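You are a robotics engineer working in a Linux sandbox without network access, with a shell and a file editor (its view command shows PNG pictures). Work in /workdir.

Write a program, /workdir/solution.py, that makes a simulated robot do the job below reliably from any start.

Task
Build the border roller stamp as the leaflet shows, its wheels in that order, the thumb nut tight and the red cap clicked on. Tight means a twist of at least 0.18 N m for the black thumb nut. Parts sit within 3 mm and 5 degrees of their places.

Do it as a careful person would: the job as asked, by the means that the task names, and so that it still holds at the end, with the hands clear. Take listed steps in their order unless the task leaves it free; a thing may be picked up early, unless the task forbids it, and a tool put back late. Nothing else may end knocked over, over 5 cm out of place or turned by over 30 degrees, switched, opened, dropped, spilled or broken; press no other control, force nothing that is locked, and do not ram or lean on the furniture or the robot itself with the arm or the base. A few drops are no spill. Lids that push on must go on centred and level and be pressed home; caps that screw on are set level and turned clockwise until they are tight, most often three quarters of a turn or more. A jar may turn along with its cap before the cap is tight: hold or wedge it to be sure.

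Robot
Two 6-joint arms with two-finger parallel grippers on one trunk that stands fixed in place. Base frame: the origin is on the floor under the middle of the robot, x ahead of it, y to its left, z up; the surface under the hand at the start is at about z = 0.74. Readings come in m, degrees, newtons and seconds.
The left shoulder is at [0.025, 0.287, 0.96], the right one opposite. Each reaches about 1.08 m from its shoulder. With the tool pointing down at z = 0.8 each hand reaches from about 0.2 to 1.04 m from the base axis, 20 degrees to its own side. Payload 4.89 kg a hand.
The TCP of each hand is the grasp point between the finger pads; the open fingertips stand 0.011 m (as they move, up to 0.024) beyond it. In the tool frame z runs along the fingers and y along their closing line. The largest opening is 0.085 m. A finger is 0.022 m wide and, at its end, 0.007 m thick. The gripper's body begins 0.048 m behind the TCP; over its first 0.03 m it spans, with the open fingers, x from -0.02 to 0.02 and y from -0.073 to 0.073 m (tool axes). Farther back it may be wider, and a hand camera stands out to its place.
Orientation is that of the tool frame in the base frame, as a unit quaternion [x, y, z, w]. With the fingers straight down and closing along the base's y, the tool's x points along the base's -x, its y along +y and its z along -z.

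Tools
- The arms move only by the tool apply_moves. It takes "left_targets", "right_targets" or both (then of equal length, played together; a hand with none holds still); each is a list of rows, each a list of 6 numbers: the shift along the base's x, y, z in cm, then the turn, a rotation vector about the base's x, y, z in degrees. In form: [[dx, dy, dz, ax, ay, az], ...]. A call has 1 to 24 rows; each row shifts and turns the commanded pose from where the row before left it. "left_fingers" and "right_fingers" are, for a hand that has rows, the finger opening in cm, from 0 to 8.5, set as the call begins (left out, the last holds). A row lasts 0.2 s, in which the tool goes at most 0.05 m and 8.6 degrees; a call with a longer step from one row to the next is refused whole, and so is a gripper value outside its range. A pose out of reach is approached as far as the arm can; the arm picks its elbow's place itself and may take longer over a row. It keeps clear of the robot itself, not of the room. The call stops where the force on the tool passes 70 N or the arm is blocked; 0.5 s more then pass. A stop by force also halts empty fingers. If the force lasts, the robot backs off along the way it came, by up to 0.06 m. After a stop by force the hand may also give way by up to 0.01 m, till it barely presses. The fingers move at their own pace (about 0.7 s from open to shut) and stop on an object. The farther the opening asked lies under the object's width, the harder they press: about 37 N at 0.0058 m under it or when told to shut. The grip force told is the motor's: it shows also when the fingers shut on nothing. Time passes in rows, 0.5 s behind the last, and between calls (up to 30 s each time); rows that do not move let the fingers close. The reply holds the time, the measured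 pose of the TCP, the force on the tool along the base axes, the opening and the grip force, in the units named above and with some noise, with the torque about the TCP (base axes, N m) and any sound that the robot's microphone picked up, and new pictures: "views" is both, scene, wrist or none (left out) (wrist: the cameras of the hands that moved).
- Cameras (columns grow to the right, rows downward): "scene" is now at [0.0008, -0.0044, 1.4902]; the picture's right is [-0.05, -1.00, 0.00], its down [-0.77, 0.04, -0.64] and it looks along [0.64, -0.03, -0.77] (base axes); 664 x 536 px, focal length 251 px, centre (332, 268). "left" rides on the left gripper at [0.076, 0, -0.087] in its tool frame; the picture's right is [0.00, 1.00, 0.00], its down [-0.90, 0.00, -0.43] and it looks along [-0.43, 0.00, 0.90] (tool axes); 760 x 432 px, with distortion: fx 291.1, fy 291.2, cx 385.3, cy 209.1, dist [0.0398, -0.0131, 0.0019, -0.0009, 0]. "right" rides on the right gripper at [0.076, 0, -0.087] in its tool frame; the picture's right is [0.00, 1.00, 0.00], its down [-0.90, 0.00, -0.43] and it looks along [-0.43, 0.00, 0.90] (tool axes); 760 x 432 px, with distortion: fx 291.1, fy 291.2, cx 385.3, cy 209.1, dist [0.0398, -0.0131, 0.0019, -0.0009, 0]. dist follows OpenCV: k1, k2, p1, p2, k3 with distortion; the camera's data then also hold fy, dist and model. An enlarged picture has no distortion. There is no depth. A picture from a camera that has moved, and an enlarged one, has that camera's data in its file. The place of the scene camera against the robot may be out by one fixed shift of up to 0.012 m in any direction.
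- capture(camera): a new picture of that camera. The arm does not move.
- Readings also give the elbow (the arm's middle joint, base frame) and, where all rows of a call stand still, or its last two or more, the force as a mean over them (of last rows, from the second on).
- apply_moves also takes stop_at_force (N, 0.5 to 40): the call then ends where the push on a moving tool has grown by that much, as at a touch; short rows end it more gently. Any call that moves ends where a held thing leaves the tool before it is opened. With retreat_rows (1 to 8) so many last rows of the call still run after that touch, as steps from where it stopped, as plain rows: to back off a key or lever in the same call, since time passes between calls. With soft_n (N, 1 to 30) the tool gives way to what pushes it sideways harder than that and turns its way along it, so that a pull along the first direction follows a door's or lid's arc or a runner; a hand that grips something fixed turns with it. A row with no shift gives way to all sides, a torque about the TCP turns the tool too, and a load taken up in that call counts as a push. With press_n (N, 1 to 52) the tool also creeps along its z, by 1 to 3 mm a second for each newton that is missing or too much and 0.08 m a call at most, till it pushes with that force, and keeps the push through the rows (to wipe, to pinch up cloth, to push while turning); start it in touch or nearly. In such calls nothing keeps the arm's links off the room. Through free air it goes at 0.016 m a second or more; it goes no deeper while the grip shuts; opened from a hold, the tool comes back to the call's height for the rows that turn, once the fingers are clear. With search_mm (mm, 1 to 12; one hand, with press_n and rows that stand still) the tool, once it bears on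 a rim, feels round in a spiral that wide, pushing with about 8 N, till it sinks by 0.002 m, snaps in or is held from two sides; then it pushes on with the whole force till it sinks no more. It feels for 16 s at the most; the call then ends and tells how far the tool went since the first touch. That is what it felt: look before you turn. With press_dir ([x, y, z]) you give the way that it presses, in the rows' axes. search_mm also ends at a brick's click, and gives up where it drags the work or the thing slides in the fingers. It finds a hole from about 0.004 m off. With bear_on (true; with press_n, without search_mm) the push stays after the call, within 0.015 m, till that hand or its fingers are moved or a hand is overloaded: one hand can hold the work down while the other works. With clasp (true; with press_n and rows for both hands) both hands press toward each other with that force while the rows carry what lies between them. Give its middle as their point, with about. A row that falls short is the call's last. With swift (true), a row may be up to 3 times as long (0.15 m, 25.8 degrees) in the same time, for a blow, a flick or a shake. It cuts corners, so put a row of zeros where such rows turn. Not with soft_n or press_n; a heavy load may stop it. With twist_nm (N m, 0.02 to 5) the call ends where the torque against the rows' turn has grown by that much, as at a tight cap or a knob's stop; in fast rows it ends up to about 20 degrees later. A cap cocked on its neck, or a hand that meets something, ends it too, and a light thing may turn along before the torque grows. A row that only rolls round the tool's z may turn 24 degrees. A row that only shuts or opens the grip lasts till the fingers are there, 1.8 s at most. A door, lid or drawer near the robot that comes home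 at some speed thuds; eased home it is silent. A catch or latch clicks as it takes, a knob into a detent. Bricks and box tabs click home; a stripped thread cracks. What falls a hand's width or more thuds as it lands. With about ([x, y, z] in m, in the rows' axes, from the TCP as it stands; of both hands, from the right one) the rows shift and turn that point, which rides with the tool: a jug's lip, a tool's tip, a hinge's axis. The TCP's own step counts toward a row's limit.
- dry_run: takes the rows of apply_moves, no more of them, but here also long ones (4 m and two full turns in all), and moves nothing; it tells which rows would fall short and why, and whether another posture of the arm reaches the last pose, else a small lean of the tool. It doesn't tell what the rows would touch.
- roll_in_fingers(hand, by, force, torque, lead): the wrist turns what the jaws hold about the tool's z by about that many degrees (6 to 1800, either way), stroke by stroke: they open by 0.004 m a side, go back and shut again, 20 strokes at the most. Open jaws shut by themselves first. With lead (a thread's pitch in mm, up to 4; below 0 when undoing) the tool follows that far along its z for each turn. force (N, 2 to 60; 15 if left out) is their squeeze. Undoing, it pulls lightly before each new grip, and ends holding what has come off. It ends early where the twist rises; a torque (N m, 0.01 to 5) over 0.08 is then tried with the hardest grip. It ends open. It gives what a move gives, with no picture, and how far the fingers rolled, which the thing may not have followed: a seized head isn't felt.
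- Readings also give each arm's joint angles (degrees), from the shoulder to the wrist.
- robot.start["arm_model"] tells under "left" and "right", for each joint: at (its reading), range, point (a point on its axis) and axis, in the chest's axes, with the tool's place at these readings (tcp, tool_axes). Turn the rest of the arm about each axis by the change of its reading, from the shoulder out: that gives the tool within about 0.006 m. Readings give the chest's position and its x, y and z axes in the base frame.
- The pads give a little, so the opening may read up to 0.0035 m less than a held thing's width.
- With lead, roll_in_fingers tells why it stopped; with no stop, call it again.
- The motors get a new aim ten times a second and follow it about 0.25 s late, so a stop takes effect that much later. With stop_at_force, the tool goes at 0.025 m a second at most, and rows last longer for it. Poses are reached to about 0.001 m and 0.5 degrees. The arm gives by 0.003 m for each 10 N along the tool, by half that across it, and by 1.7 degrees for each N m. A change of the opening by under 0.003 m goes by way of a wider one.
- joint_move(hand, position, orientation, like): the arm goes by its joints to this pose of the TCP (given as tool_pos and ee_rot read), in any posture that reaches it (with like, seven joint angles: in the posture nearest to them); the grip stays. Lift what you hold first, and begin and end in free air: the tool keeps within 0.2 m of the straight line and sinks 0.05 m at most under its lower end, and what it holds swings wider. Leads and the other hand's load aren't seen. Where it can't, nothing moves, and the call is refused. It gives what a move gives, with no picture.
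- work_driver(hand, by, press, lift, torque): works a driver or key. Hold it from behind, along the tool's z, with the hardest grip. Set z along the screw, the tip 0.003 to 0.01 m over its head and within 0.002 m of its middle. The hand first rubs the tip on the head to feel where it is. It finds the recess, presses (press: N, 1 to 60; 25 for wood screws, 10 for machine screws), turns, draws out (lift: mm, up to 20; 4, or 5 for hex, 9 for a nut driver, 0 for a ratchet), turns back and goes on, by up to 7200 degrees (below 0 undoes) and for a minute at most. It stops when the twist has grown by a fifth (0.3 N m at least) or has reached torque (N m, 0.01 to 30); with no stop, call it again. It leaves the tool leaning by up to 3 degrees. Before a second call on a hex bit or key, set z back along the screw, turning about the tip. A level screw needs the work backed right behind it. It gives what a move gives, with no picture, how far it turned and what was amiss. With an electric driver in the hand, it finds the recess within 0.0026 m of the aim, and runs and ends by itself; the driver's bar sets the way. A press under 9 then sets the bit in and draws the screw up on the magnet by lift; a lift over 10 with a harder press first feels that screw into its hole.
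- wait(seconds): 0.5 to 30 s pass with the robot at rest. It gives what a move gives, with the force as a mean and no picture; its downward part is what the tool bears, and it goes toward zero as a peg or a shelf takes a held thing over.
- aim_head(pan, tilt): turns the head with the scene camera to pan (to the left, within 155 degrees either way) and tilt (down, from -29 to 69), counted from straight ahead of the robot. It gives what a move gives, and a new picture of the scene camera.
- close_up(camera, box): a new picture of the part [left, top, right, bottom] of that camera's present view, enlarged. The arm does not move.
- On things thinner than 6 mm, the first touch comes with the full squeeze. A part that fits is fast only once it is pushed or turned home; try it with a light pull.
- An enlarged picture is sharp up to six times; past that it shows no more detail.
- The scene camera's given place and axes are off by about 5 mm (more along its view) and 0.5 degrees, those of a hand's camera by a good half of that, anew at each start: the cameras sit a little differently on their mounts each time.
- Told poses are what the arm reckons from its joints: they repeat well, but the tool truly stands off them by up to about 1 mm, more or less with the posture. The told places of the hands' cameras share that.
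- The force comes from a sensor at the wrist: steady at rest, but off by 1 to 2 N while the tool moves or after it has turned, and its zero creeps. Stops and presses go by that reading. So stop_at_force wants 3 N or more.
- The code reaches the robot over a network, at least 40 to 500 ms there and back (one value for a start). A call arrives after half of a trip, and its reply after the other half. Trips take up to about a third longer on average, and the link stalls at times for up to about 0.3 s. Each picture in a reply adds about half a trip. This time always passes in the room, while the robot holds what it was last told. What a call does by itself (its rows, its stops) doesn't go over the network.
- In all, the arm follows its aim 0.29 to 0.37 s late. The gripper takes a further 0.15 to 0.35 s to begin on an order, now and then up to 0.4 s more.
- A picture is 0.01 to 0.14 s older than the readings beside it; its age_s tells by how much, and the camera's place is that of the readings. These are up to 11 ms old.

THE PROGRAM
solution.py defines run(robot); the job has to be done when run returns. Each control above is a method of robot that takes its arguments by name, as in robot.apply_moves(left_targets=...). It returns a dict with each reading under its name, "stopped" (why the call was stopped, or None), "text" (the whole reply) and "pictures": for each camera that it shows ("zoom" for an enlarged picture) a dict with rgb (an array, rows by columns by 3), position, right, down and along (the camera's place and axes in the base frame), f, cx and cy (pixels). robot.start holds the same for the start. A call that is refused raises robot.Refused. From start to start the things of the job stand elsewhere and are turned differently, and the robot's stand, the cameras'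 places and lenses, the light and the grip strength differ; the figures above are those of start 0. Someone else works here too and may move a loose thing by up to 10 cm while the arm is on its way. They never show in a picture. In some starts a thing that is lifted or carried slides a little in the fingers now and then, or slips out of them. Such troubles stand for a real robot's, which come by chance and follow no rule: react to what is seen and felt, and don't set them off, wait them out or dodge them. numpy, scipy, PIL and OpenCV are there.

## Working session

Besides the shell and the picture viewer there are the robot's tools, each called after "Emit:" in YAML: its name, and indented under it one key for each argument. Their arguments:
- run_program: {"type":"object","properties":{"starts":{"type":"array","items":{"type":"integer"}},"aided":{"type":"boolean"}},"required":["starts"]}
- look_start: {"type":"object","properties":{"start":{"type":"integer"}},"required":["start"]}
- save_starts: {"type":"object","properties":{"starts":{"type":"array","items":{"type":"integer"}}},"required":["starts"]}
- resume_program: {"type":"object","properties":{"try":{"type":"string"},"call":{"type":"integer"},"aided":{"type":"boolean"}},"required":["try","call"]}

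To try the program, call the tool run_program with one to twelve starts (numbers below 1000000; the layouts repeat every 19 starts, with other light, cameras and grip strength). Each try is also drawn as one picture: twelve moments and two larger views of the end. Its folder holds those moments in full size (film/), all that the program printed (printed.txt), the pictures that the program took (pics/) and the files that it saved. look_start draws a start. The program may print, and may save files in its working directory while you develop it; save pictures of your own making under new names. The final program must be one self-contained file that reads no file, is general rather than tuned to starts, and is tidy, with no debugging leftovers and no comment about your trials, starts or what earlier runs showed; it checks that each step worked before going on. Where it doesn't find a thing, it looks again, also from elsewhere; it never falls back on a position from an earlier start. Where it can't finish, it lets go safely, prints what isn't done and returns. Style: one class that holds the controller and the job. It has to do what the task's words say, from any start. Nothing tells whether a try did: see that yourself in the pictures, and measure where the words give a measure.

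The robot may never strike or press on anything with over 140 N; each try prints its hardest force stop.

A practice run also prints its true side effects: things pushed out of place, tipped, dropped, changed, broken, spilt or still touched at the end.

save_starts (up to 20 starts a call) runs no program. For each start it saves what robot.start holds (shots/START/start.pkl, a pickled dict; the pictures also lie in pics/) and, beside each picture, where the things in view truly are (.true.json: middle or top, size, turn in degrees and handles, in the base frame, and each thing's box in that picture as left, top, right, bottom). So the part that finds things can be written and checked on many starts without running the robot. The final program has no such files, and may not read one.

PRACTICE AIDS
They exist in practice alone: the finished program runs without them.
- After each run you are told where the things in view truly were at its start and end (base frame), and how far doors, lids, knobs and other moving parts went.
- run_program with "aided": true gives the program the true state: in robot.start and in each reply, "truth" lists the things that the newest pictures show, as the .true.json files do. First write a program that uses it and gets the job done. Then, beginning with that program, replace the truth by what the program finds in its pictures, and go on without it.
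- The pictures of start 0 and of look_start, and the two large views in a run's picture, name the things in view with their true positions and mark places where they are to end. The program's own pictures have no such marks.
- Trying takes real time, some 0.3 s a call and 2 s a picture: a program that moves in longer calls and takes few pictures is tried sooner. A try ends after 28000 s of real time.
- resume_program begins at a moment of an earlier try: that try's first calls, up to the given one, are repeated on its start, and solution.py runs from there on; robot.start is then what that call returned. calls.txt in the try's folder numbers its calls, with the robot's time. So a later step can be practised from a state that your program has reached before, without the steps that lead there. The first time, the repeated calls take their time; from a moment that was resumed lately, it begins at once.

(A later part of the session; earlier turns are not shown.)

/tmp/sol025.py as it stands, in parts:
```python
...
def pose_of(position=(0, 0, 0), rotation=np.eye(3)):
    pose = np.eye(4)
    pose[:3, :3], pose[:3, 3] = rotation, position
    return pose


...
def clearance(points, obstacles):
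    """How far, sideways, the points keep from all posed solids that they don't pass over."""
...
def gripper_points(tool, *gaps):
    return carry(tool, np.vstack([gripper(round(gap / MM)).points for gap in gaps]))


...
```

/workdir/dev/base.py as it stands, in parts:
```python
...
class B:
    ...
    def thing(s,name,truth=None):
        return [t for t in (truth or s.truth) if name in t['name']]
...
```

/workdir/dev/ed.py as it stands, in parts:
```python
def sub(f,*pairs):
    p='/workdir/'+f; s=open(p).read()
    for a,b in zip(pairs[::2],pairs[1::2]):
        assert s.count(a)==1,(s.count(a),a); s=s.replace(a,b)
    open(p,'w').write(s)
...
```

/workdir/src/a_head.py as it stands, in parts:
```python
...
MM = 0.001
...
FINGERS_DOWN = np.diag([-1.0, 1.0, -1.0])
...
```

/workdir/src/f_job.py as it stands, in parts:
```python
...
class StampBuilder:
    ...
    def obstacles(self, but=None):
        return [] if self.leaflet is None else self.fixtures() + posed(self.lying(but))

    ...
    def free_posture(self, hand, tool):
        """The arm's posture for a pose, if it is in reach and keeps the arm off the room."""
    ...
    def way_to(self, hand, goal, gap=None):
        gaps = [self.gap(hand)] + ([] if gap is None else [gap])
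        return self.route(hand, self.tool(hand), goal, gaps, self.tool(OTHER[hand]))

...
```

```bash
cd /workdir; ls; grep -n "def sightings_of" -A75 src/*.py | cut -c1-150; grep -n "def hover_over" -A40 src/*.py | cut -c1-150
```

```text
dev
mk.sh
pics
runs
shots
show_truth.py
solution.py
src
start0
src/f_job.py:382:    def sightings_of(self, disc):
src/f_job.py-383-        """Looks at a disc from several sides; yields the camera's told poses and the disc's top in them."""
src/f_job.py-384-        hand, place, found = self.hand, middle_of(disc), False
src/f_job.py-385-        for yaw, pitch, *sight in CALIBRATION_VIEWS:
src/f_job.py-386-            rotation = turn(UP, yaw * SIDE[hand]) @ turn((0, 1, 0), pitch) @ FINGERS_DOWN
src/f_job.py-387-            position = place - rotation @ carry(self.mounts[hand], sight)
src/f_job.py-388-            position[2] = max(position[2], BOARD_Z + 0.14)
src/f_job.py-389-            path = self.way_to(hand, pose_of(position, rotation))
src/f_job.py-390-            if path is None:
src/f_job.py-391-                continue
src/f_job.py-392-            self.move(hand, path)
src/f_job.py-393-            radius = 0.018 if found else 0.04
src/f_job.py-394-            view = self.picture(hand, place[None], radius + 0.022)
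src/f_job.py-395-            pose, support = search(disc, [view], self.spot_under(place), radius)
src/f_job.py-396-            if support > 0.68:
src/f_job.py-397-                pose = fit(disc.shape, pose, [view], (20, 20, 1, 9, 9, 9))[0]
src/f_job.py-398-                yield view.told, carry(inverse(view.told) @ pose, disc.shape.size[2] * UP)
src/f_job.py-399-                if not found:
src/f_job.py-400-                    place, found = carry(pose, disc.shape.middle), True
src/f_job.py-401-
src/f_job.py-402-    def calibrate(self, hand):
src/f_job.py-403-        """Finds how a hand's camera truly sits, from a wheel or else a spacer that is easy to get round."""
src/f_job.py-404-        def awkwardness(disc):
src/f_job.py-405-            away = np.linalg.norm(middle_of(disc) - HANDY - (0, 0.12 * SIDE[hand], 0))
src/f_job.py-406-            return away + 0.3 * (disc.kind == "spacer")
src/f_job.py-407-
src/f_job.py-408-        self.change_to(hand)
src/f_job.py-409-        fewest, worst = (4, 1.3 * MM) if self.failures else (5, 0.9 * MM)
src/f_job.py-410-        for disc in sorted((thing for thing in self.lying() if thing.kind in DISCS), key=awkwardness):
src/f_job.py-411-            sightings = list(self.sightings_of(disc))
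src/f_job.py-412-            if len(sightings) >= fewest:
src/f_job.py-413-                correction, miss = camera_correction(*zip(*sightings))
src/f_job.py-414-                if miss < worst:
src/f_job.py-415-                    self.corrections[hand] = correction
src/f_job.py-416-                    return
src/f_job.py-417-        raise RuntimeError(f"the {hand} camera could not be calibrated")
src/f_job.py-418-
src/f_job.py-419-    def align_head(self):
src/f_job.py-420-        """Finds how the head camera truly sits, by measuring the board with it and with a hand's."""
src/f_job.py-421-        above = carry(self.board, (-0.1, 0.05 * SIDE[self.hand], 0.28))
src/f_job.py-422-        self.travel(self.hand, pose_of(above, FINGERS_DOWN))
src/f_job.py-423-        shape, head = shape_of("board"), self.lenses["scene"].told
src/f_job.py-424-        board, support = fit(shape, self.board, [self.picture(self.hand)],
src/f_job.py-425-                             (0.01, 0.01, 2, 20, 20, 0.01), 25 * MM)
src/f_job.py-426-        seen, share = fit(shape, self.board, [self.overview()], (0.6, 0.6, 3, 15, 15, 12), 20 * MM)
src/f_job.py-427-        if min(support, share) > 0.5:
src/f_job.py-428-            self.corrections["scene"] = inverse(head) @ board @ inverse(seen) @ head
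src/f_job.py-429-            self.board, self.leaflet = board, board @ inverse(self.board) @ self.leaflet
src/f_job.py-430-            self.forget()
src/f_job.py-431-            self.survey()
src/f_job.py-432-
src/f_job.py-433-    def side_to_look_from(self):
src/f_job.py-434-        """The working hand's orientation, turned on after each failure so as to give another view."""
src/f_job.py-435-        return pose_of(rotation=turn(UP, 55 * self.failures) @ self.tool(self.hand)[:3, :3])
src/f_job.py-436-
src/f_job.py-437-    def hover_over(self, thing):
src/f_job.py-438-        """Takes the working hand to where its camera has a free view of a thing, from above if it can."""
src/f_job.py-439-        hand, points, place = self.hand, carry(thing.pose, thing.shape.points), middle_of(thing)
src/f_job.py-440-        height = max(BOARD_Z + 0.145, points[:, 2].max() + 0.08) - place[2]
src/f_job.py-441-        outwards = np.cross(place - self.arms[hand].points[0], UP)
src/f_job.py-442-        covers = [(inverse(pose), solids) for pose, solids in self.covers(but=thing)]
src/f_job.py-443-        wanted = self.side_to_look_from()
src/f_job.py-444-
src/f_job.py-445-        def cost(tool):
src/f_job.py-446-            eye = carry(tool, self.mounts[hand][:3, 3])
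src/f_job.py-447-            unseen = sum(hidden(carry(local, points), carry(local, eye), solids, 5 * MM).mean()
src/f_job.py-448-                         for local, solids in covers)
src/f_job.py-449-            return 900 * unseen + 20 * (180 - tilt_of(tool)) + spin_between(wanted, tool)
src/f_job.py-450-
src/f_job.py-451-        rotations = [turn(outwards, lean) @ turn(UP, yaw) @ FINGERS_DOWN
src/f_job.py-452-                     for lean in (0, 18, -18, 35) for yaw in range(0, 360, 15)]
src/f_job.py-453-        tools = [pose_of(place + axes[:, 2] * height / axes[2, 2], axes) for axes in rotations]
src/f_job.py-454-        for tool in sorted(tools, key=cost):
src/f_job.py-455-            clear = clearance(gripper_points(tool, 0.085), self.obstacles()) > 0.012
src/f_job.py-456-            path = clear and self.free_posture(hand, tool) and self.way_to(hand, tool, thing.width + 0.014)
src/f_job.py-457-            if path:
src/f_job.py:437:    def hover_over(self, thing):
src/f_job.py-438-        """Takes the working hand to where its camera has a free view of a thing, from above if it can."""
src/f_job.py-439-        hand, points, place = self.hand, carry(thing.pose, thing.shape.points), middle_of(thing)
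src/f_job.py-440-        height = max(BOARD_Z + 0.145, points[:, 2].max() + 0.08) - place[2]
src/f_job.py-441-        outwards = np.cross(place - self.arms[hand].points[0], UP)
src/f_job.py-442-        covers = [(inverse(pose), solids) for pose, solids in self.covers(but=thing)]
src/f_job.py-443-        wanted = self.side_to_look_from()
src/f_job.py-444-
src/f_job.py-445-        def cost(tool):
src/f_job.py-446-            eye = carry(tool, self.mounts[hand][:3, 3])
src/f_job.py-447-            unseen = sum(hidden(carry(local, points), carry(local, eye), solids, 5 * MM).mean()
src/f_job.py-448-                         for local, solids in covers)
src/f_job.py-449-            return 900 * unseen + 20 * (180 - tilt_of(tool)) + spin_between(wanted, tool)
src/f_job.py-450-
src/f_job.py-451-        rotations = [turn(outwards, lean) @ turn(UP, yaw) @ FINGERS_DOWN
src/f_job.py-452-                     for lean in (0, 18, -18, 35) for yaw in range(0, 360, 15)]
src/f_job.py-453-        tools = [pose_of(place + axes[:, 2] * height / axes[2, 2], axes) for axes in rotations]
src/f_job.py-454-        for tool in sorted(tools, key=cost):
src/f_job.py-455-            clear = clearance(gripper_points(tool, 0.085), self.obstacles()) > 0.012
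src/f_job.py-456-            path = clear and self.free_posture(hand, tool) and self.way_to(hand, tool, thing.width + 0.014)
src/f_job.py-457-            if path:
src/f_job.py-458-                return self.move(hand, path, thing.width + 0.014)
src/f_job.py-459-        raise RuntimeError(f"the {hand} hand does not get over the {thing.name}")
src/f_job.py-460-
src/f_job.py-461-    def locate(self, thing):
src/f_job.py-462-        """Measures a thing and its surroundings from above; gives the view of it."""
src/f_job.py-463-        self.hover_over(thing)
src/f_job.py-464-        view = self.look_at(thing, 0.02)
src/f_job.py-465-        pose, support = self.search_near(thing, [view], middle_of(thing), 0.02)
src/f_job.py-466-        if support < 0.6:
src/f_job.py-467-            thing.ruled_out.append(middle_of(thing))
src/f_job.py-468-            thing.pose = None
src/f_job.py-469-            raise RuntimeError(f"the {thing.name} is not where it was seen")
src/f_job.py-470-        self.note_pose(thing, pose)
src/f_job.py-471-        wide = self.picture(self.hand)
src/f_job.py-472-        self.board = fit(shape_of("board"), self.board, [self.aimed_at(None, wide, self.hand)],
src/f_job.py-473-                         (0.01, 0.01, 0.3, 2, 2, 0.01), 4 * MM)[0]
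src/f_job.py-474-        for other in self.lying(but=thing):
src/f_job.py-475-            points, aimed = carry(other.pose, other.shape.points), self.aimed_at(other, wide, self.hand)
src/f_job.py-476-            near = np.linalg.norm(points - middle_of(thing), axis=1).min() < (0.2 if other.is_tall else 0.07)
src/f_job.py-477-            missing = near and covered(aimed, points).mean() < 0.2 and not self.refresh(other, [aimed])
```

```bash
cd /workdir; cat dev/t_open.py; cat dev/ed.py; cat mk.sh; diff /tmp/sol025.py solution.py
```

```text
import sys; sys.path.insert(0,'/workdir/dev')
from t_mock import *
def from_truth(s,rng):
    class R: Refused=ZeroDivisionError; start=pickle.load(open(f'/workdir/shots/{s}/start.pkl','rb'))
    b=Mock(R); b.note=set(); b.ev=[]; b.target=b.frame; T=truth0(s); out=[]
    for h in HANDS:
        if not b.way_to(h,b.parked(h)): out.append('NOPARK '+h)
        put(b,h,b.parked(h))
    off=np.r_[rng.normal(0,.01,2),0]; b.board=find_board(b.lenses['scene'])
    b.leaflet=resting_pose(shape_of('leaflet'),b.board[:3,:3]@turn(UP,-90)@turn((1,0,0),60),carry(b.board,(.275,0,0)))
    for t in T:
        k=kind(t['name'])
        if k=='frame': b.frame.pose=shifted(true_pose(t),off)
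        elif k not in('board','leaflet'): th=b.new_thing(k,colour(t['name'])); th.pose=shifted(true_pose(t),off); b.loose.append(th)
    return b,out
for s in range(int(sys.argv[1]),int(sys.argv[2])):
    b,out=from_truth(s,np.random.default_rng(s))
    b.picture=lambda *a: SimpleNamespace(told=np.eye(4)); lib.search=lambda d,*a:(d.pose,1.0)
    for h in HANDS:
        b.change_to(h); good=[]
        for d in [d for d in b.loose if d.kind in DISCS]:
            put(b,h,b.parked(h)); good.append(d.kind[0]+str(len(list(b.sightings_of(d)))))
            if sum(g[1]=='7' for g in good)>=2: break
        if sum(g[1]=='7' for g in good)<2: out.append(h+' '+' '.join(good))
    if not b.way_to('right',pose_of(carry(b.board,(-0.1,-0.05,0.28)),FINGERS_DOWN)): out.append('NOALIGN')
    if out or b.note: print(s,s%19,out,b.note,flush=True)
print('done')
def sub(f,*pairs):
    p='/workdir/'+f; s=open(p).read()
    for a,b in zip(pairs[::2],pairs[1::2]):
        assert s.count(a)==1,(s.count(a),a); s=s.replace(a,b)
    open(p,'w').write(s)
def redef(f,name,text):
    import re
    p='/workdir/'+f; s=open(p).read()
    m=re.search(r'^( *)def %s\(.*?\n(?=\n+\1?\S|\Z)'%name,s,re.S|re.M); assert m,name
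    open(p,'w').write(s[:m.start()]+text.strip('\n')+'\n'+s[m.end():])
#!/bin/sh
# mk.sh [dev [extra files]]
cd /workdir; cat src/[a-y]*.py > solution.py
if [ "$1" = dev ]; then shift; cat dev/z_dev.py "$@" >> solution.py; fi
python3 -c "import ast;ast.parse(open('solution.py').read())" && wc -l solution.py
98c98,99
< # The tool's yaw and pitch in degrees, and where the wheel then is in the camera's frame.
---
> DISCS = ("wheel", "spacer")
> # The tool's yaw and pitch in degrees, and where the disc that it looks at then is in the camera's frame.
1169a1171,1190
>     def sightings_of(self, disc):
>         """Looks at a disc from several sides; yields the camera's told poses and the disc's top in them."""
>         hand, place, found = self.hand, middle_of(disc), False
>         for yaw, pitch, *sight in CALIBRATION_VIEWS:
>             rotation = turn(UP, yaw * SIDE[hand]) @ turn((0, 1, 0), pitch) @ FINGERS_DOWN
>             position = place - rotation @ carry(self.mounts[hand], sight)
>             position[2] = max(position[2], BOARD_Z + 0.14)
>             path = self.way_to(hand, pose_of(position, rotation))
>             if path is None:
>                 continue
>             self.move(hand, path)
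>             radius = 0.018 if found else 0.04
>             view = self.picture(hand, place[None], radius + 0.022)
>             pose, support = search(disc, [view], self.spot_under(place), radius)
>             if support > 0.68:
>                 pose = fit(disc.shape, pose, [view], (20, 20, 1, 9, 9, 9))[0]
>                 yield view.told, carry(inverse(view.told) @ pose, disc.shape.size[2] * UP)
>                 if not found:
>                     place, found = carry(pose, disc.shape.middle), True
> 
1171c1192,1196
<         """Finds how a hand's camera truly sits, by looking at one wheel from several sides."""
---
>         """Finds how a hand's camera truly sits, from a wheel or else a spacer that is easy to get round."""
>         def awkwardness(disc):
>             away = np.linalg.norm(middle_of(disc) - HANDY - (0, 0.12 * SIDE[hand], 0))
>             return away + 0.3 * (disc.kind == "spacer")
> 
1173,1195c1198,1203
<         handy = HANDY + (0, 0.12 * SIDE[hand], 0)
<         wheels = [thing for thing in self.lying() if thing.kind == "wheel"]
<         for wheel in sorted(wheels, key=lambda wheel: np.linalg.norm(middle_of(wheel) - handy)):
<             told, sightings, place = [], [], middle_of(wheel)
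<             for yaw, pitch, *sight in CALIBRATION_VIEWS:
<                 rotation = turn(UP, yaw * SIDE[hand]) @ turn((0, 1, 0), pitch) @ FINGERS_DOWN
<                 position = place - rotation @ carry(self.mounts[hand], sight)
<                 position[2] = max(position[2], BOARD_Z + 0.14)
<                 path = self.way_to(hand, pose_of(position, rotation))
<                 if path is None:
<                     continue
<                 self.move(hand, path)
<                 radius = 0.018 if told else 0.04
<                 view = self.picture(hand, place[None], radius + 0.022)
<                 pose, support = search(wheel, [view], self.spot_under(place), radius)
<                 if support > 0.68:
<                     pose = fit(wheel.shape, pose, [view], (20, 20, 1, 9, 9, 9))[0]
<                     told.append(view.told)
<                     sightings.append(carry(inverse(view.told) @ pose, wheel.shape.size[2] * UP))
<                     place = place if len(told) > 1 else carry(pose, wheel.shape.middle)
<             if len(told) >= 5:
<                 correction, miss = camera_correction(told, sightings)
<                 if miss < 0.9 * MM:
---
>         fewest, worst = (4, 1.3 * MM) if self.failures else (5, 0.9 * MM)
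>         for disc in sorted((thing for thing in self.lying() if thing.kind in DISCS), key=awkwardness):
>             sightings = list(self.sightings_of(disc))
>             if len(sightings) >= fewest:
>                 correction, miss = camera_correction(*zip(*sightings))
>                 if miss < worst:
```

```bash
cd /workdir; sed -n 1,382p src/f_job.py
```

```text
# ---------------------------------------------------------------------------------- the job

class StampBuilder:
    """Moves the arms, keeps track of the things on the table and builds the stamp.

    One hand works at a time while the other is parked, except that both are needed for the nut.
    A step that goes wrong raises RuntimeError, and is then tried again from a fresh look.
    """

    def __init__(self, robot):
        self.robot = robot
        self.troubles = (RuntimeError, ValueError, cv2.error, robot.Refused)
        self.readings = dict(robot.start)
        self.arms = {hand: arm_of(robot.start, hand) for hand in HANDS}
        self.lenses = {camera: view_of(picture) for camera, picture in robot.start["pictures"].items()}
        self.mounts = {hand: inverse(self.tool(hand)) @ self.lenses[hand].told for hand in HANDS}
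        self.corrections = {camera: np.eye(4) for camera in self.lenses}
        self.gains = {camera: np.ones(3) for camera in self.lenses}
        self.hand = "right"
        self.board = self.leaflet = None
        self.frame = self.new_thing("frame", "wood")
        self.loose, self.mounted = [], []
        self.held = self.grip = None
        self.snapped = self.tight = False
        self.failures, self.failed_hands = 0, []
        self.unreached = {hand: [] for hand in HANDS}

    @staticmethod
    def new_thing(kind, colour, level=0):
        name = f"{colour} {kind}" if colour in HUES else kind
        return SimpleNamespace(name=name, kind=kind, colour=colour, shape=shape_of(kind), pose=None,
                               width=GRIPS[kind][0], seat=SEATS.get(kind, 0) + level * WHEEL_PITCH * UP,
                               is_tall=kind in ("frame", "roller"), ruled_out=[], on_frame=False)

    # ------------------------------------------------------------------ what is where

    def tool(self, hand):
        return pose_of(self.readings[f"{hand}_tool_pos"],
                       Rotation.from_quat(self.readings[f"{hand}_ee_rot"]).as_matrix())

    def gap(self, hand):
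        return self.readings[f"{hand}_finger_gap"]

    def lying(self, but=None):
        """The things on the table whose places are known."""
        return [thing for thing in [self.frame] + self.loose if thing is not but and thing.pose is not None]

    def forget(self, but=None):
        for thing in self.lying(but):
            thing.pose = None

    def covers(self, but=None):
        """The posed solids of all that may hide a thing from a camera."""
        return [(self.leaflet, SOLIDS["leaflet"])] + posed(self.lying(but))

    def fixtures(self):
        return ([(self.board, SOLIDS[kind]) for kind in ("table", "walls", "board")]
                + [(self.leaflet, SOLIDS["round the leaflet"])])

    def obstacles(self, but=None):
        return [] if self.leaflet is None else self.fixtures() + posed(self.lying(but))

    def off_board(self, points):
        """How far outside the board's outline some points are."""
        return outline_distance(SOLIDS["board"][0], carry(inverse(self.board), points)[..., :2])

    def ledges(self, thing):
        """The solids of the frame on which another thing may come to lie: its handle and its top."""
        if thing is self.frame or self.frame.pose is None:
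            return []
        handle, _, *broad = (solid for solid in self.frame.shape.solids if solid[2] > 0.02)
        return [(self.frame.pose, solid) for solid in [handle] + broad[-1:]]

    def spot_under(self, point):
        return np.r_[point[:2], TABLE_Z if self.off_board(np.r_[point[:2], 0]) > 0 else BOARD_Z]

    def swept_points(self, hand, tool, *gaps):
        """Points of a gripper and of what it holds."""
        points = gripper_points(tool, *gaps)
        if self.held and hand == self.hand:
            return np.vstack([points, carry(tool @ inverse(self.grip), self.held.shape.points)])
        return points

    def free_posture(self, hand, tool):
        """The arm's posture for a pose, if it is in reach and keeps the arm off the room."""
        shunned = any(np.linalg.norm((tool - pose)[:3, 3]) < 0.1 and spin_between(tool, pose) < 12
                      for pose in self.unreached[hand])
        found = reaching(self.arms[hand], tool, 152) if tilt_of(tool) > 124 and not shunned else None
        if found is None or found.links[:, 2].min() < TABLE_Z + 0.1:
            return None
        if self.board is not None and clearance(found.links, [(self.board, SOLIDS["walls"])]) < 0.06:
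            return None
        return found

    def can_lower_to(self, hand, tool):
        lift = min(0.13, BOARD_Z + 0.21 - tool[2, 3])
        return all(self.free_posture(hand, shifted(tool, z * UP)) for z in (0, lift))

    def crowding(self, hand, tool, points, obstacles):
        """A penalty for how near the points come to obstacles; infinite if the pose can't be taken."""
        room = clearance(points, obstacles)
        if room < 2 * MM or clearance(points + 0.13 * UP, obstacles) < 0.014:
            return np.inf
        return 2 * max(0.0, 7 - room / MM) if self.can_lower_to(hand, tool) else np.inf

    # ------------------------------------------------------------------ moving

    def command(self, hand, rows, gap=None, **options):
        """Plays rows with one hand; gives the reason if they were cut short."""
        rows = np.round(rows, 3).tolist()
        if gap is not None:
            options[f"{hand}_fingers"] = round(float(np.clip(100 * gap, 0, 8.5)), 2)
        for first in range(0, len(rows), 24):
            reply = self.robot.apply_moves(**{f"{hand}_targets": rows[first:first + 24]}, **options)
            self.readings.update(reply)
            for sound in re.findall("snap|click|pop", str(reply.get("heard"))):
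                self.snapped = sound != "pop"
            if self.held and ("left the tool" in str(reply["stopped"]) or not self.grips(self.held)):
                lost = self.held
                self.let_go(self.hand, lost.width)
                raise RuntimeError(f"the {lost.name} slipped out of the fingers")
            if reply["stopped"]:
                return reply["stopped"]
        return None

    def grips(self, thing, hand=None):
        hand = hand or self.hand
        return abs(self.gap(hand) - thing.width) < 4.5 * MM and self.readings[f"{hand}_grip_force"] > 5

    def move(self, hand, path, gap=None, tolerance=2.5 * MM, stride=0.049):
        """Goes through poses in free air, and corrects what the arm falls short of the last."""
        for _ in range(3):
            stopped = self.command(hand, rows_along([self.tool(hand), *path], stride) + STILL, gap)
            if stopped and (len(path) > 1 or "left the tool" not in stopped):
                raise RuntimeError(f"the {hand} arm was {stopped}")
            path, tool = path[-1:], self.tool(hand)
            miss = np.hypot(np.linalg.norm((tool - path[0])[:3, 3]), 0.6 * MM * spin_between(tool, path[0]))
            if miss < tolerance:
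                return
        if miss > 3 * MM:
            self.unreached[hand] += path
            raise RuntimeError(f"the {hand} arm does not get to its place")

    def leg(self, hand, start, goal, gaps, other_tool):
        """Poses that lead up, across and down to a goal, clear of all things and the other arm."""
        arm = self.arms[hand]
        ends = [reaching(arm, start), self.free_posture(hand, goal)]
        other = reaching(self.arms[OTHER[hand]], other_tool)
        if not all(ends):
            return None
        angles = np.linspace(ends[0].angles, ends[1].angles, 9)
        turning = sum(spin_between(posture(arm, a).tool, posture(arm, b).tool)
                      for a, b in zip(angles, angles[1:]))
        count = int(max(np.linalg.norm((goal - start)[:2, 3]) / 0.046, turning / 7.8)) + 2
        across = [pose_of(place, posture(arm, a).tool[:3, :3]) for place, a in zip(
            np.linspace(start[:3, 3], goal[:3, 3], count), np.linspace(angles[0], angles[-1], count))]
        clouds = [self.swept_points(hand, pose, *gaps) - 0.011 * UP for pose in across]
        obstacles = self.obstacles() + [(other_tool, SOLIDS["round a hand"])]
        for floor in BOARD_Z + np.arange(0.028 if self.held is self.frame else 0.108, 0.3, 0.02):
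            lifts = [max(0.0, floor - cloud[:, 2].min()) * UP for cloud in clouds]
            if all(clearance(cloud + lift, obstacles) > 0.012 for cloud, lift in zip(clouds, lifts)):
                path = list(map(shifted, across, lifts))
                postures = [self.free_posture(hand, pose) for pose in path[::-3]]
                if all(found and (not other or cdist(found.links, other.links).min() > 0.16)
                       for found in postures):
                    rising = path[:1] if lifts[0].any() else []
                    return rising + path + ([path[-1], goal] if lifts[-1].any() else [])
        return None

    def route(self, hand, start, goal, gaps, other_tool):
        """Poses that lead to a goal: directly, or else by way of places where the arm has more room."""
        def roomy(pose):
            lift = BOARD_Z + 0.13 - self.swept_points(hand, pose, *gaps)[:, 2].min()
            return shifted(pose, (np.clip(pose[0, 3], 0.52, 0.7) - pose[0, 3], 0, max(lift, 0.0)))

        for stops in ([], [roomy(start), roomy(goal)], [roomy(start), self.parked(hand), roomy(goal)]):
            legs = [self.leg(hand, a, b, gaps, other_tool) for a, b in zip([start] + stops, stops + [goal])]
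            if all(legs):
                return sum(legs, [])
        return None

    def gets_to(self, hand, goal, gap):
        """Whether a hand has a way to a goal when both hands are parked."""
        return bool(self.route(hand, self.parked(hand), goal, [gap], self.parked(OTHER[hand])))

    def way_to(self, hand, goal, gap=None):
        gaps = [self.gap(hand)] + ([] if gap is None else [gap])
        return self.route(hand, self.tool(hand), goal, gaps, self.tool(OTHER[hand]))

    def travel(self, hand, goal, gap=None, tolerance=2.5 * MM):
        path = self.way_to(hand, goal, gap)
        if path is None:
            raise RuntimeError(f"the {hand} arm has no clear way")
        self.move(hand, path, gap, tolerance, stride=0.025 if self.held is self.frame else 0.049)

    def lower(self, hand, z, stride=5 * MM, force=6):
        """Goes straight down to a height unless it touches something; gives how far it is short of it."""
        tool = self.tool(hand)
        rows = rows_along([tool, shifted(tool, (z - tool[2, 3]) * UP)], stride)
        self.command(hand, rows, stop_at_force=force)
        return self.tool(hand)[2, 3] - z

    def rise(self, hand):
        """Goes straight up till the gripper and what it holds are above everything on the table."""
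        tool = self.tool(hand)
        lift = BOARD_Z + 0.12 - self.swept_points(hand, tool, self.gap(hand))[:, 2].min()
        if lift > 3 * MM:
            self.move(hand, [shifted(tool, lift * UP)], stride=0.02)

    def let_go(self, hand, gap):
        if hand == self.hand:
            self.held = None
        self.command(hand, STILL * 2, gap)

    @staticmethod
    def parked(hand):
        return pose_of((0.33, 0.33 * SIDE[hand], 1.1), FINGERS_DOWN)

    def park(self, hand):
        if np.linalg.norm((self.tool(hand) - self.parked(hand))[:3, 3]) > 0.01:
            self.travel(hand, self.parked(hand), tolerance=0.01)

    def change_to(self, hand):
        self.park(OTHER[hand])
        self.hand = hand

    # ------------------------------------------------------------------ looking

    def picture(self, camera, points=None, margin=0.0):
        """A new view from a camera, enlarged round some points if any are given."""
        lens, calibration = self.lenses[camera], (self.corrections[camera], self.gains[camera])
        if points is None:
            return view_of(self.robot.capture(camera=camera)["pictures"][camera], *calibration)
        if camera in HANDS:
            lens.pose = self.tool(camera) @ self.mounts[camera] @ self.corrections[camera]
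        size, pixels = np.array(lens.rgb.shape[1::-1]), project(lens, points)
        span = np.ptp(pixels, axis=0) + 2 * margin / pixel_size(lens, points.mean(0))
        half = size / 2 * np.clip((span / size).max(), 1 / 6, 0.95)
        middle = np.clip((pixels.min(0) + pixels.max(0)) / 2, half, size - half)
        box = np.r_[middle - half, middle + half].astype(int)
        reply = self.robot.close_up(camera=camera, box=box.tolist())
        return view_of(reply["pictures"]["zoom"], *calibration)

    def aimed_at(self, thing, view, camera):
        """A copy of a view in which the fingers and all other known things count as covers."""
        eye = view.pose[:3, 3]
        covers = [(shifted(pose, 0.012 * (eye - pose[:3, 3])), solids) for pose, solids in self.covers(thing)]
        if camera in HANDS:
            tool = view.told @ inverse(self.mounts[camera])
            covers.append((tool, gripper(round(self.gap(camera) / MM)).solids))
            if self.held:
                covers.append((tool @ inverse(self.grip), self.held.shape.solids))
        return SimpleNamespace(**{**vars(view), "covers": covers})

    def look_at(self, thing, margin=0.012):
        points = carry(thing.pose, thing.shape.points)
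        return self.aimed_at(thing, self.picture(self.hand, points, margin), self.hand)

    def note_pose(self, thing, pose, doubt=4.5 * MM):
        """Keeps a measured pose, set flat on the surface below it if it is nearly so."""
        if tilt_of(pose) < np.clip(np.degrees(2.5 * MM / max(thing.shape.size)), 1.2, 7):
            pose = levelled(pose, thing.shape.middle)
        points = carry(pose, thing.shape.points)
        levels = tops_near([(self.board, solid) for solid in SOLIDS["board"]] + self.ledges(thing),
                           points, 3 * MM)
        levels += [TABLE_Z] if self.off_board(points).max() > -3 * MM else []
        drop = min(np.array(levels) - points[:, 2].min(), key=abs)
        thing.pose = shifted(pose, drop * UP) if drop > -doubt else pose

    def search_near(self, thing, views, point, radius):
        """The best pose and support of a thing near a point, on the ground or on the frame."""
        spot = self.spot_under(point)
        levels = [spot[2]] + tops_near(self.ledges(thing), spot[None], radius)
        return best_of(search(thing, views, np.r_[spot[:2], z], radius) for z in levels)

    def refresh(self, thing, views):
        """Measures a thing anew near its known place; tells whether it was found there."""
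        pose, support = fit(thing.shape, thing.pose, views, (5, 5, 5, 5, 5, 4), 3 * MM)
        if support < 0.78:
            support *= plausibility(thing, pose, views[0])
        if support < (0.65 if tilt_of(pose) < 10 else 0.9):
            found = self.search_near(thing, views, middle_of(thing), 0.02)
            pose, support = best_of([(pose, support), found]) if support > 0.65 else found
        if support > 0.55:
            self.note_pose(thing, pose)
        return support > 0.55

    def table_area(self):
        low, high = self.board[:2, 3] + np.array([(-0.385, -0.58), (0.37, 0.58)])
        return np.maximum(low, (0.26, -1.0)), high

    def scan(self, view, camera, low, high):
        """Looks through an area of a view for all things whose places aren't known, large ones first."""
        spots = {}
        for thing in sorted([self.frame] + self.loose, key=lambda thing: -max(thing.shape.size)):
            if thing.pose is not None or thing is self.held or thing.on_frame:
                continue
            aimed = self.aimed_at(thing, view, camera)
            if thing.name not in spots:
                spots[thing.name] = list(itertools.islice(likely_spots(thing, aimed, low, high), 10))
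            best = None, 0.55
            tops = [(carry(frame, (*solid[:2], 0))[:2], solid[2]) for frame, solid in self.ledges(thing)[1:]]
            for xy, radius in [(xy, 0.012) for xy in spots[thing.name]] + tops:
                pose, support = self.search_near(thing, [aimed], xy, radius)
                misses = sum(np.linalg.norm(xy - place[:2]) < radius + 8 * MM for place in thing.ruled_out)
                doubts = min(misses, 2) + (support > 0 and thing.colour == "grey" and tilt_of(pose) > 20)
                if support - 0.12 * doubts > best[1] and (low < xy).all() and (xy < high).all():
                    best = pose, support - 0.12 * doubts
                if best[1] > 0.78:
                    spots[thing.name] = [other for other in spots[thing.name] if other is not xy]
                    break
            if best[0] is not None:
                self.note_pose(thing, best[0], doubt=0.015)

    def overview(self):
        """A sharp view from above on the whole table, put together from the head camera's pictures."""
        self.park(self.hand)
        low, high = self.table_area()
        size = (high - low) / (2, 3)
        corners = np.array(list(itertools.product((0, 1), repeat=2)))
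        tiles = [self.picture("scene", with_z(low + (tile + corners) * size, BOARD_Z), 0.02)
                 for tile in itertools.product(range(2), range(3))]
        return top_view(tiles, low, high + (0.1, 0.0))

    def survey(self):
        """Looks for the missing things with the head camera."""
        self.scan(self.overview(), "scene", *self.table_area())

    def seek(self, thing):
        """Finds a missing thing with the head camera, or else with the hands' cameras from above."""
        self.survey()
        for y, x in itertools.product((0.12, 0.33, -0.12, -0.33), (0.08, -0.2)):
            if thing.pose is not None:
                return
            spot = carry(self.board, (x, y, 0))
            hand = "left" if spot[1] > 0 else "right"
            self.change_to(hand)
            path = self.way_to(hand, pose_of(spot + (-0.06, 0, 0.26), FINGERS_DOWN), 0.085)
            if path:
                self.move(hand, path, 0.085)
                low, high = np.clip([spot[:2] - 0.2, spot[:2] + 0.2], *self.table_area())
                self.scan(self.picture(hand), hand, low, high)
        if thing.pose is None:
            raise RuntimeError(f"the {thing.name} is nowhere to be seen")

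    def read_leaflet(self):
        """Finds the board and the leaflet, and lists the parts in the leaflet's order."""
        for head in (None, (0, 50), (0, 40)):
            if head:
                self.robot.aim_head(pan=head[0], tilt=head[1])
            self.lenses["scene"] = self.picture("scene")
            board = find_board(self.lenses["scene"])
            if board is None:
                continue
            stand = list(itertools.product((0.17, 0.36), (-0.32, 0.32), (0.0, 0.28)))
            view = self.picture("scene", carry(board, stand))
            leaflet = find_leaflet(view, board)
            order = None if leaflet is None else read_wheel_order(view, leaflet)
            if order:
                break
        else:
            raise RuntimeError("the leaflet could not be read")
        self.board, self.leaflet = board, leaflet
        for level, colour in enumerate(order):
            self.loose += [self.new_thing("wheel", colour, level), self.new_thing("spacer", "grey", level)]
        self.loose[-1:] = itertools.starmap(self.new_thing, (
            ("roller", "black"), ("bridge", "grey"), ("nut", "black"), ("cap", "red")))

    def balance_colours(self):
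        """Finds each camera's colour cast from how it shows the grey table round the board."""
        points = carry(self.board, level_grid((-0.37, -0.58), (0.16, 0.58), 0.01, 0.0))
        table = self.off_board(points) > 0.02
        for camera, lens in self.lenses.items():
            rgb = sample(lens, lens.rgb, points)
            greys = rgb[table & in_picture(lens, points) & (rgb.min(2) > 50) & (rgb.max(2) < 250)]
            if len(greys) > 100:
                grey = np.median(greys[np.argsort(greys.sum(1))[len(greys) // 2:]], axis=0)
                self.gains[camera] = np.clip(grey.mean() / grey, 0.65, 1.5)

    def sightings_of(self, disc):
```

```bash
cd /workdir; cat dev/t_mock.py | head -80; cat /tmp/t8.py
```

```text
from lib import *
import lib, copy
def layout(seed, b):
    rng=np.random.default_rng(seed); U=rng.uniform
    b.board=pose_of((U(.65,.77),U(-.07,.05),.74),turn(UP,U(-2,2)))
    b.leaflet=resting_pose(shape_of('leaflet'),b.board[:3,:3]@turn(UP,-90)@turn((1,0,0),60),carry(b.board,(U(.245,.275),U(-.05,.05),0)))
    for level,c in enumerate(WHEEL_COLOURS): b.loose+=[b.new_thing('wheel',c,level),b.new_thing('spacer','grey',level)]
    b.loose[-1:]=itertools.starmap(b.new_thing,(("roller","black"),("bridge","grey"),("nut","black"),("cap","red")))
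    b.loose[-3].pose=b.board@pose_of((.07,-.215,.017),turn(UP,-90))
    for th in [b.frame]+b.loose:
        while th.pose is None:
            xy=b.board[:2,3]+((U(-.22,.12),U(-.3,.3)) if th is b.frame else (U(-.32,.33),U(-.46,.46)))
            if not .4<np.hypot(*xy)<1.04 or xy[0]<.34: continue
            tilt=90*(th.kind in('nut','cap','roller') and U()<SIDEP); tilt*=1+(seed>=100 and seed%2 and th.kind!='roller'); R=turn(UP,U(0,360))@turn((0,1,0),tilt)
            p=resting_pose(th.shape,R,b.spot_under(xy)); pts=carry(p,th.shape.points); o=b.off_board(pts)
            if o.min()<0 and pts[:,2].min()<.745:
                if th.kind in('wheel','spacer'):
                    e=np.array([b.off_board(np.r_[xy+d,0])-b.off_board(np.r_[xy,0]) for d in np.eye(2)*1e-4]+[0]); R=turn(np.cross(UP,e),17 if th.kind=='wheel' else 45)
                    p=resting_pose(th.shape,R,b.spot_under(xy))
                elif th is b.frame: p=shifted(p,.009*UP)
                else: continue
            pts=carry(p,th.shape.points)
            if min(clearance(with_z(pts[:,:2],z),posed(b.lying())+[(b.board,SOLIDS['board'][1:])]) for z in(.743,.752,.76))<GAP: continue
            l=pts-b.leaflet[:3,3]
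            if ((abs(l[:,1])<.21+.025)&(l[:,0]>-.075-.025)).any(): continue
            th.pose=p
    for th in [b.frame]+b.loose: th.true=th.pose
class Mock(StampBuilder):
    def command(s,hand,rows,gap=None,**k):
        r=s.readings; t=s.tool(hand)
        if gap is not None:
            r[hand+'_finger_gap']=min(gap,.085); r[hand+'_grip_force']=0
            if gap==0: r[hand+'_finger_gap']=(s.target if hand==s.hand else s.frame).width; r[hand+'_grip_force']=30
        for i,row in enumerate(np.array(rows,float)):
            if not row.any(): continue
            t=pose_of(t[:3,3]+row[:3]/100,cv2.Rodrigues(np.radians(row[3:]))[0]@t[:3,:3])
            if i%3==0:
                if not reaching(s.arms[hand],t): s.note.add(f'unreachable {hand} {t[:3,3]} {t[:3,2]}')
                if clearance(s.swept_points(hand,t,s.gap(hand)),[(s.leaflet,SOLIDS['round the leaflet']),(s.board,SOLIDS['walls'])]+posed(x for x in s.lying(s.target) if x is not s.frame))<-.001: s.note.add('COLLISION '+s.target.name)
        put(s,hand,t)
    def locate(s,th):
        s.target=th; s.hover_over(th); th.pose=th.true
        v=s.lenses[s.hand]; v.told=v.pose=s.tool(s.hand)@s.mounts[s.hand]; c=covered(s.aimed_at(th,v,s.hand),carry(th.pose,th.shape.points)).mean()
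        if c>.3: s.note.add(f'{th.name} covered {c:.1f}')
    def look_at(s,th,*a):
        v=s.lenses[s.hand]; v.told=v.pose=s.tool(s.hand)@s.mounts[s.hand]; c=covered(s.aimed_at(th,v,s.hand),carry(th.pose,th.shape.points)).mean()
        if c>.5: s.note.add(f'{th.name} covered2 {c:.1f}')
    def refresh(s,*a): return True
    def measure_grip(s): pass
    def measure_frame(s,*a): pass
    def survey(s):
        s.park(s.hand)
        for th in [s.frame]+s.loose:
            if th is not s.held and not th.on_frame: th.pose=th.true
    def set_down(s,*a):
        th=s.held; g=s.grip; super().set_down(*a); t=tilt_of(th.pose); drop=((s.tool(s.hand)@inverse(g))-th.pose)[2,3]
        if t<45: th.pose=resting_pose(th.shape,levelled(th.pose,th.shape.middle)[:3,:3],s.spot_under(middle_of(th)))
        th.true=th.pose; s.ev.append(f'{th.kind[:3]}↓{t:.0f}°{drop/MM:.0f}')
    def height_over_seat(s,part,e):
        s.rise(s.hand); s.snapped=True; above=s.frame.pose@pose_of(part.seat)
        for tool in sorted([s.lookout(above@pose_of(rotation=turn(UP,y)@FINGERS_DOWN)) for y in range(0,360,90)],key=lambda t:spin_between(s.tool(s.hand),t))[:3]:
            p=s.way_to(s.hand,tool)
            if p: s.move(s.hand,p); return 0
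        raise RuntimeError('no look')
    def run_nut_down(s,*a): s.tight=True
lib.fit=lambda sh,p,*a,**k:(p,1.0)
SIDEP=.3; GAP=.015
def make(seed):
    class R: Refused=ZeroDivisionError; start=pickle.load(open('/workdir/shots/0/start.pkl','rb'))
    b=Mock(R); b.note=set(); b.ev=[]; layout(seed,b); b.target=b.frame
    for h in HANDS: put(b,h,b.parked(h))
    return b
def play(b):
    lib.print=lambda t: 'anew' in t or b.ev.append(t[18:-1])
    b.keep_trying(b.prepare_frame,b.frame)
    for part in list(b.loose): b.keep_trying(functools.partial(b.install,part),part)
if __name__=='__main__':
  for seed in range(*map(int,sys.argv[1:3])) if len(sys.argv)==3 else map(int,sys.argv[1].split(',')):
    b=make(seed); t0=time.time()
    try: play(b); res='ok'
import sys; sys.path.insert(0,'/workdir/dev')
from t_mock import *
def from_truth(s,rng):
    class R: Refused=ZeroDivisionError; start=pickle.load(open(f'/workdir/shots/{s}/start.pkl','rb'))
    b=Mock(R); b.note=set(); b.ev=[]; b.target=b.frame; T=truth0(s); out=[]
    for h in HANDS:
        if not b.way_to(h,b.parked(h)): out.append('NOPARK '+h)
        put(b,h,b.parked(h))
    off=np.r_[rng.normal(0,.01,2),0]; b.board=find_board(b.lenses['scene'])
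    b.leaflet=resting_pose(shape_of('leaflet'),b.board[:3,:3]@turn(UP,-90)@turn((1,0,0),60),carry(b.board,(.275,0,0)))
    for t in T:
        k=kind(t['name'])
        if k=='frame': b.frame.pose=shifted(true_pose(t),off)
        elif k not in('board','leaflet'): th=b.new_thing(k,colour(t['name'])); th.pose=shifted(true_pose(t),off); b.loose.append(th)
    return b,out
_c=Mock.command
def cmd(s,hand,rows,gap=None,**k):
    t=s.tool(hand)
    for i,row in enumerate(np.array(rows,float)):
        t=pose_of(t[:3,3]+row[:3]/100,cv2.Rodrigues(np.radians(row[3:]))[0]@t[:3,:3]); P=s.swept_points(hand,t,s.gap(hand))
        for n,o in [("leaf",[(s.leaflet,SOLIDS["round the leaflet"])]),("walls",[(s.board,SOLIDS["walls"])])]+[(x.name,posed([x])) for x in s.lying()]:
            c=clearance(P,o)
            if c<0: print("  ",hand,i,len(rows),n,round(c*1000,1),t[:3,3]*1000,"low",round(P[:,2].min()*1000))
    return _c(s,hand,rows,gap,**k)
Mock.command=cmd
for s in (2063,2088,2032):
    b,out=from_truth(s,np.random.default_rng(s))
    b.picture=lambda *a: SimpleNamespace(told=np.eye(4)); lib.search=lambda d,*a:(d.pose,1.0)
    for h in HANDS:
        b.change_to(h); good=[]
        for d in [d for d in b.loose if d.kind in DISCS]:
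            put(b,h,b.parked(h)); good.append(d.kind[0]+str(len(list(b.sightings_of(d)))))
            if sum(g[1]=='7' for g in good)>=2: break
        if sum(g[1]=='7' for g in good)<2: out.append(h+' '+' '.join(good))
    if not b.way_to('right',pose_of(carry(b.board,(-0.1,-0.05,0.28)),FINGERS_DOWN)): out.append('NOALIGN')
    if out or b.note: print(s,s%19,out,b.note,flush=True)
print('done')
```

```bash
cd /workdir/dev; python3 - <<'E'
from ed import *
sub('src/f_job.py',
'''    def travel(self, hand, goal, gap=None, tolerance=2.5 * MM):
''','''    def way_to_viewpoint(self, tool, gap=None):
        """The working hand's way to a pose in which the open gripper keeps clear of everything."""
        clear = clearance(gripper_points(tool, 0.085), self.obstacles()) > 0.012
        return self.way_to(self.hand, tool, gap) if clear and self.free_posture(self.hand, tool) else None

    def travel(self, hand, goal, gap=None, tolerance=2.5 * MM):
''',
'''            path = self.way_to(hand, pose_of(position, rotation))
            if path is None:
''','''            path = self.way_to_viewpoint(pose_of(position, rotation))
            if path is None:
''',
'''            path = self.way_to(hand, pose_of(spot + (-0.06, 0, 0.26), FINGERS_DOWN), 0.085)
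''','''            path = self.way_to_viewpoint(pose_of(spot + (-0.06, 0, 0.26), FINGERS_DOWN), 0.085)
''',
'''            clear = clearance(gripper_points(tool, 0.085), self.obstacles()) > 0.012
            path = clear and self.free_posture(hand, tool) and self.way_to(hand, tool, thing.width + 0.014)
''','''            path = self.way_to_viewpoint(tool, thing.width + 0.014)
''')
E
cd ..; ./mk.sh; cd dev; (timeout 500 python3 t_open.py 2001 2040 > /tmp/o1.txt 2>&1 &) ; timeout 500 python3 t_open.py 2060 2100; cat /tmp/o1.txt
```

```text
1769 solution.py
2063 11 ['left w6 s6 w7 s3 w6 s2 w5 s2 w5'] set()
2064 12 ['left w6 s4 w6 s1 w6 s4 w7 s6 w5'] set()
2083 12 ['left w6 s4 w6 s1 w6 s3 w7 s6 w5'] set()
done
2007 12 ['left w6 s4 w6 s1 w6 s4 w7 s6 w5'] set()
2026 12 ['left w6 s4 w6 s1 w6 s4 w7 s6 w5'] set()
done
```

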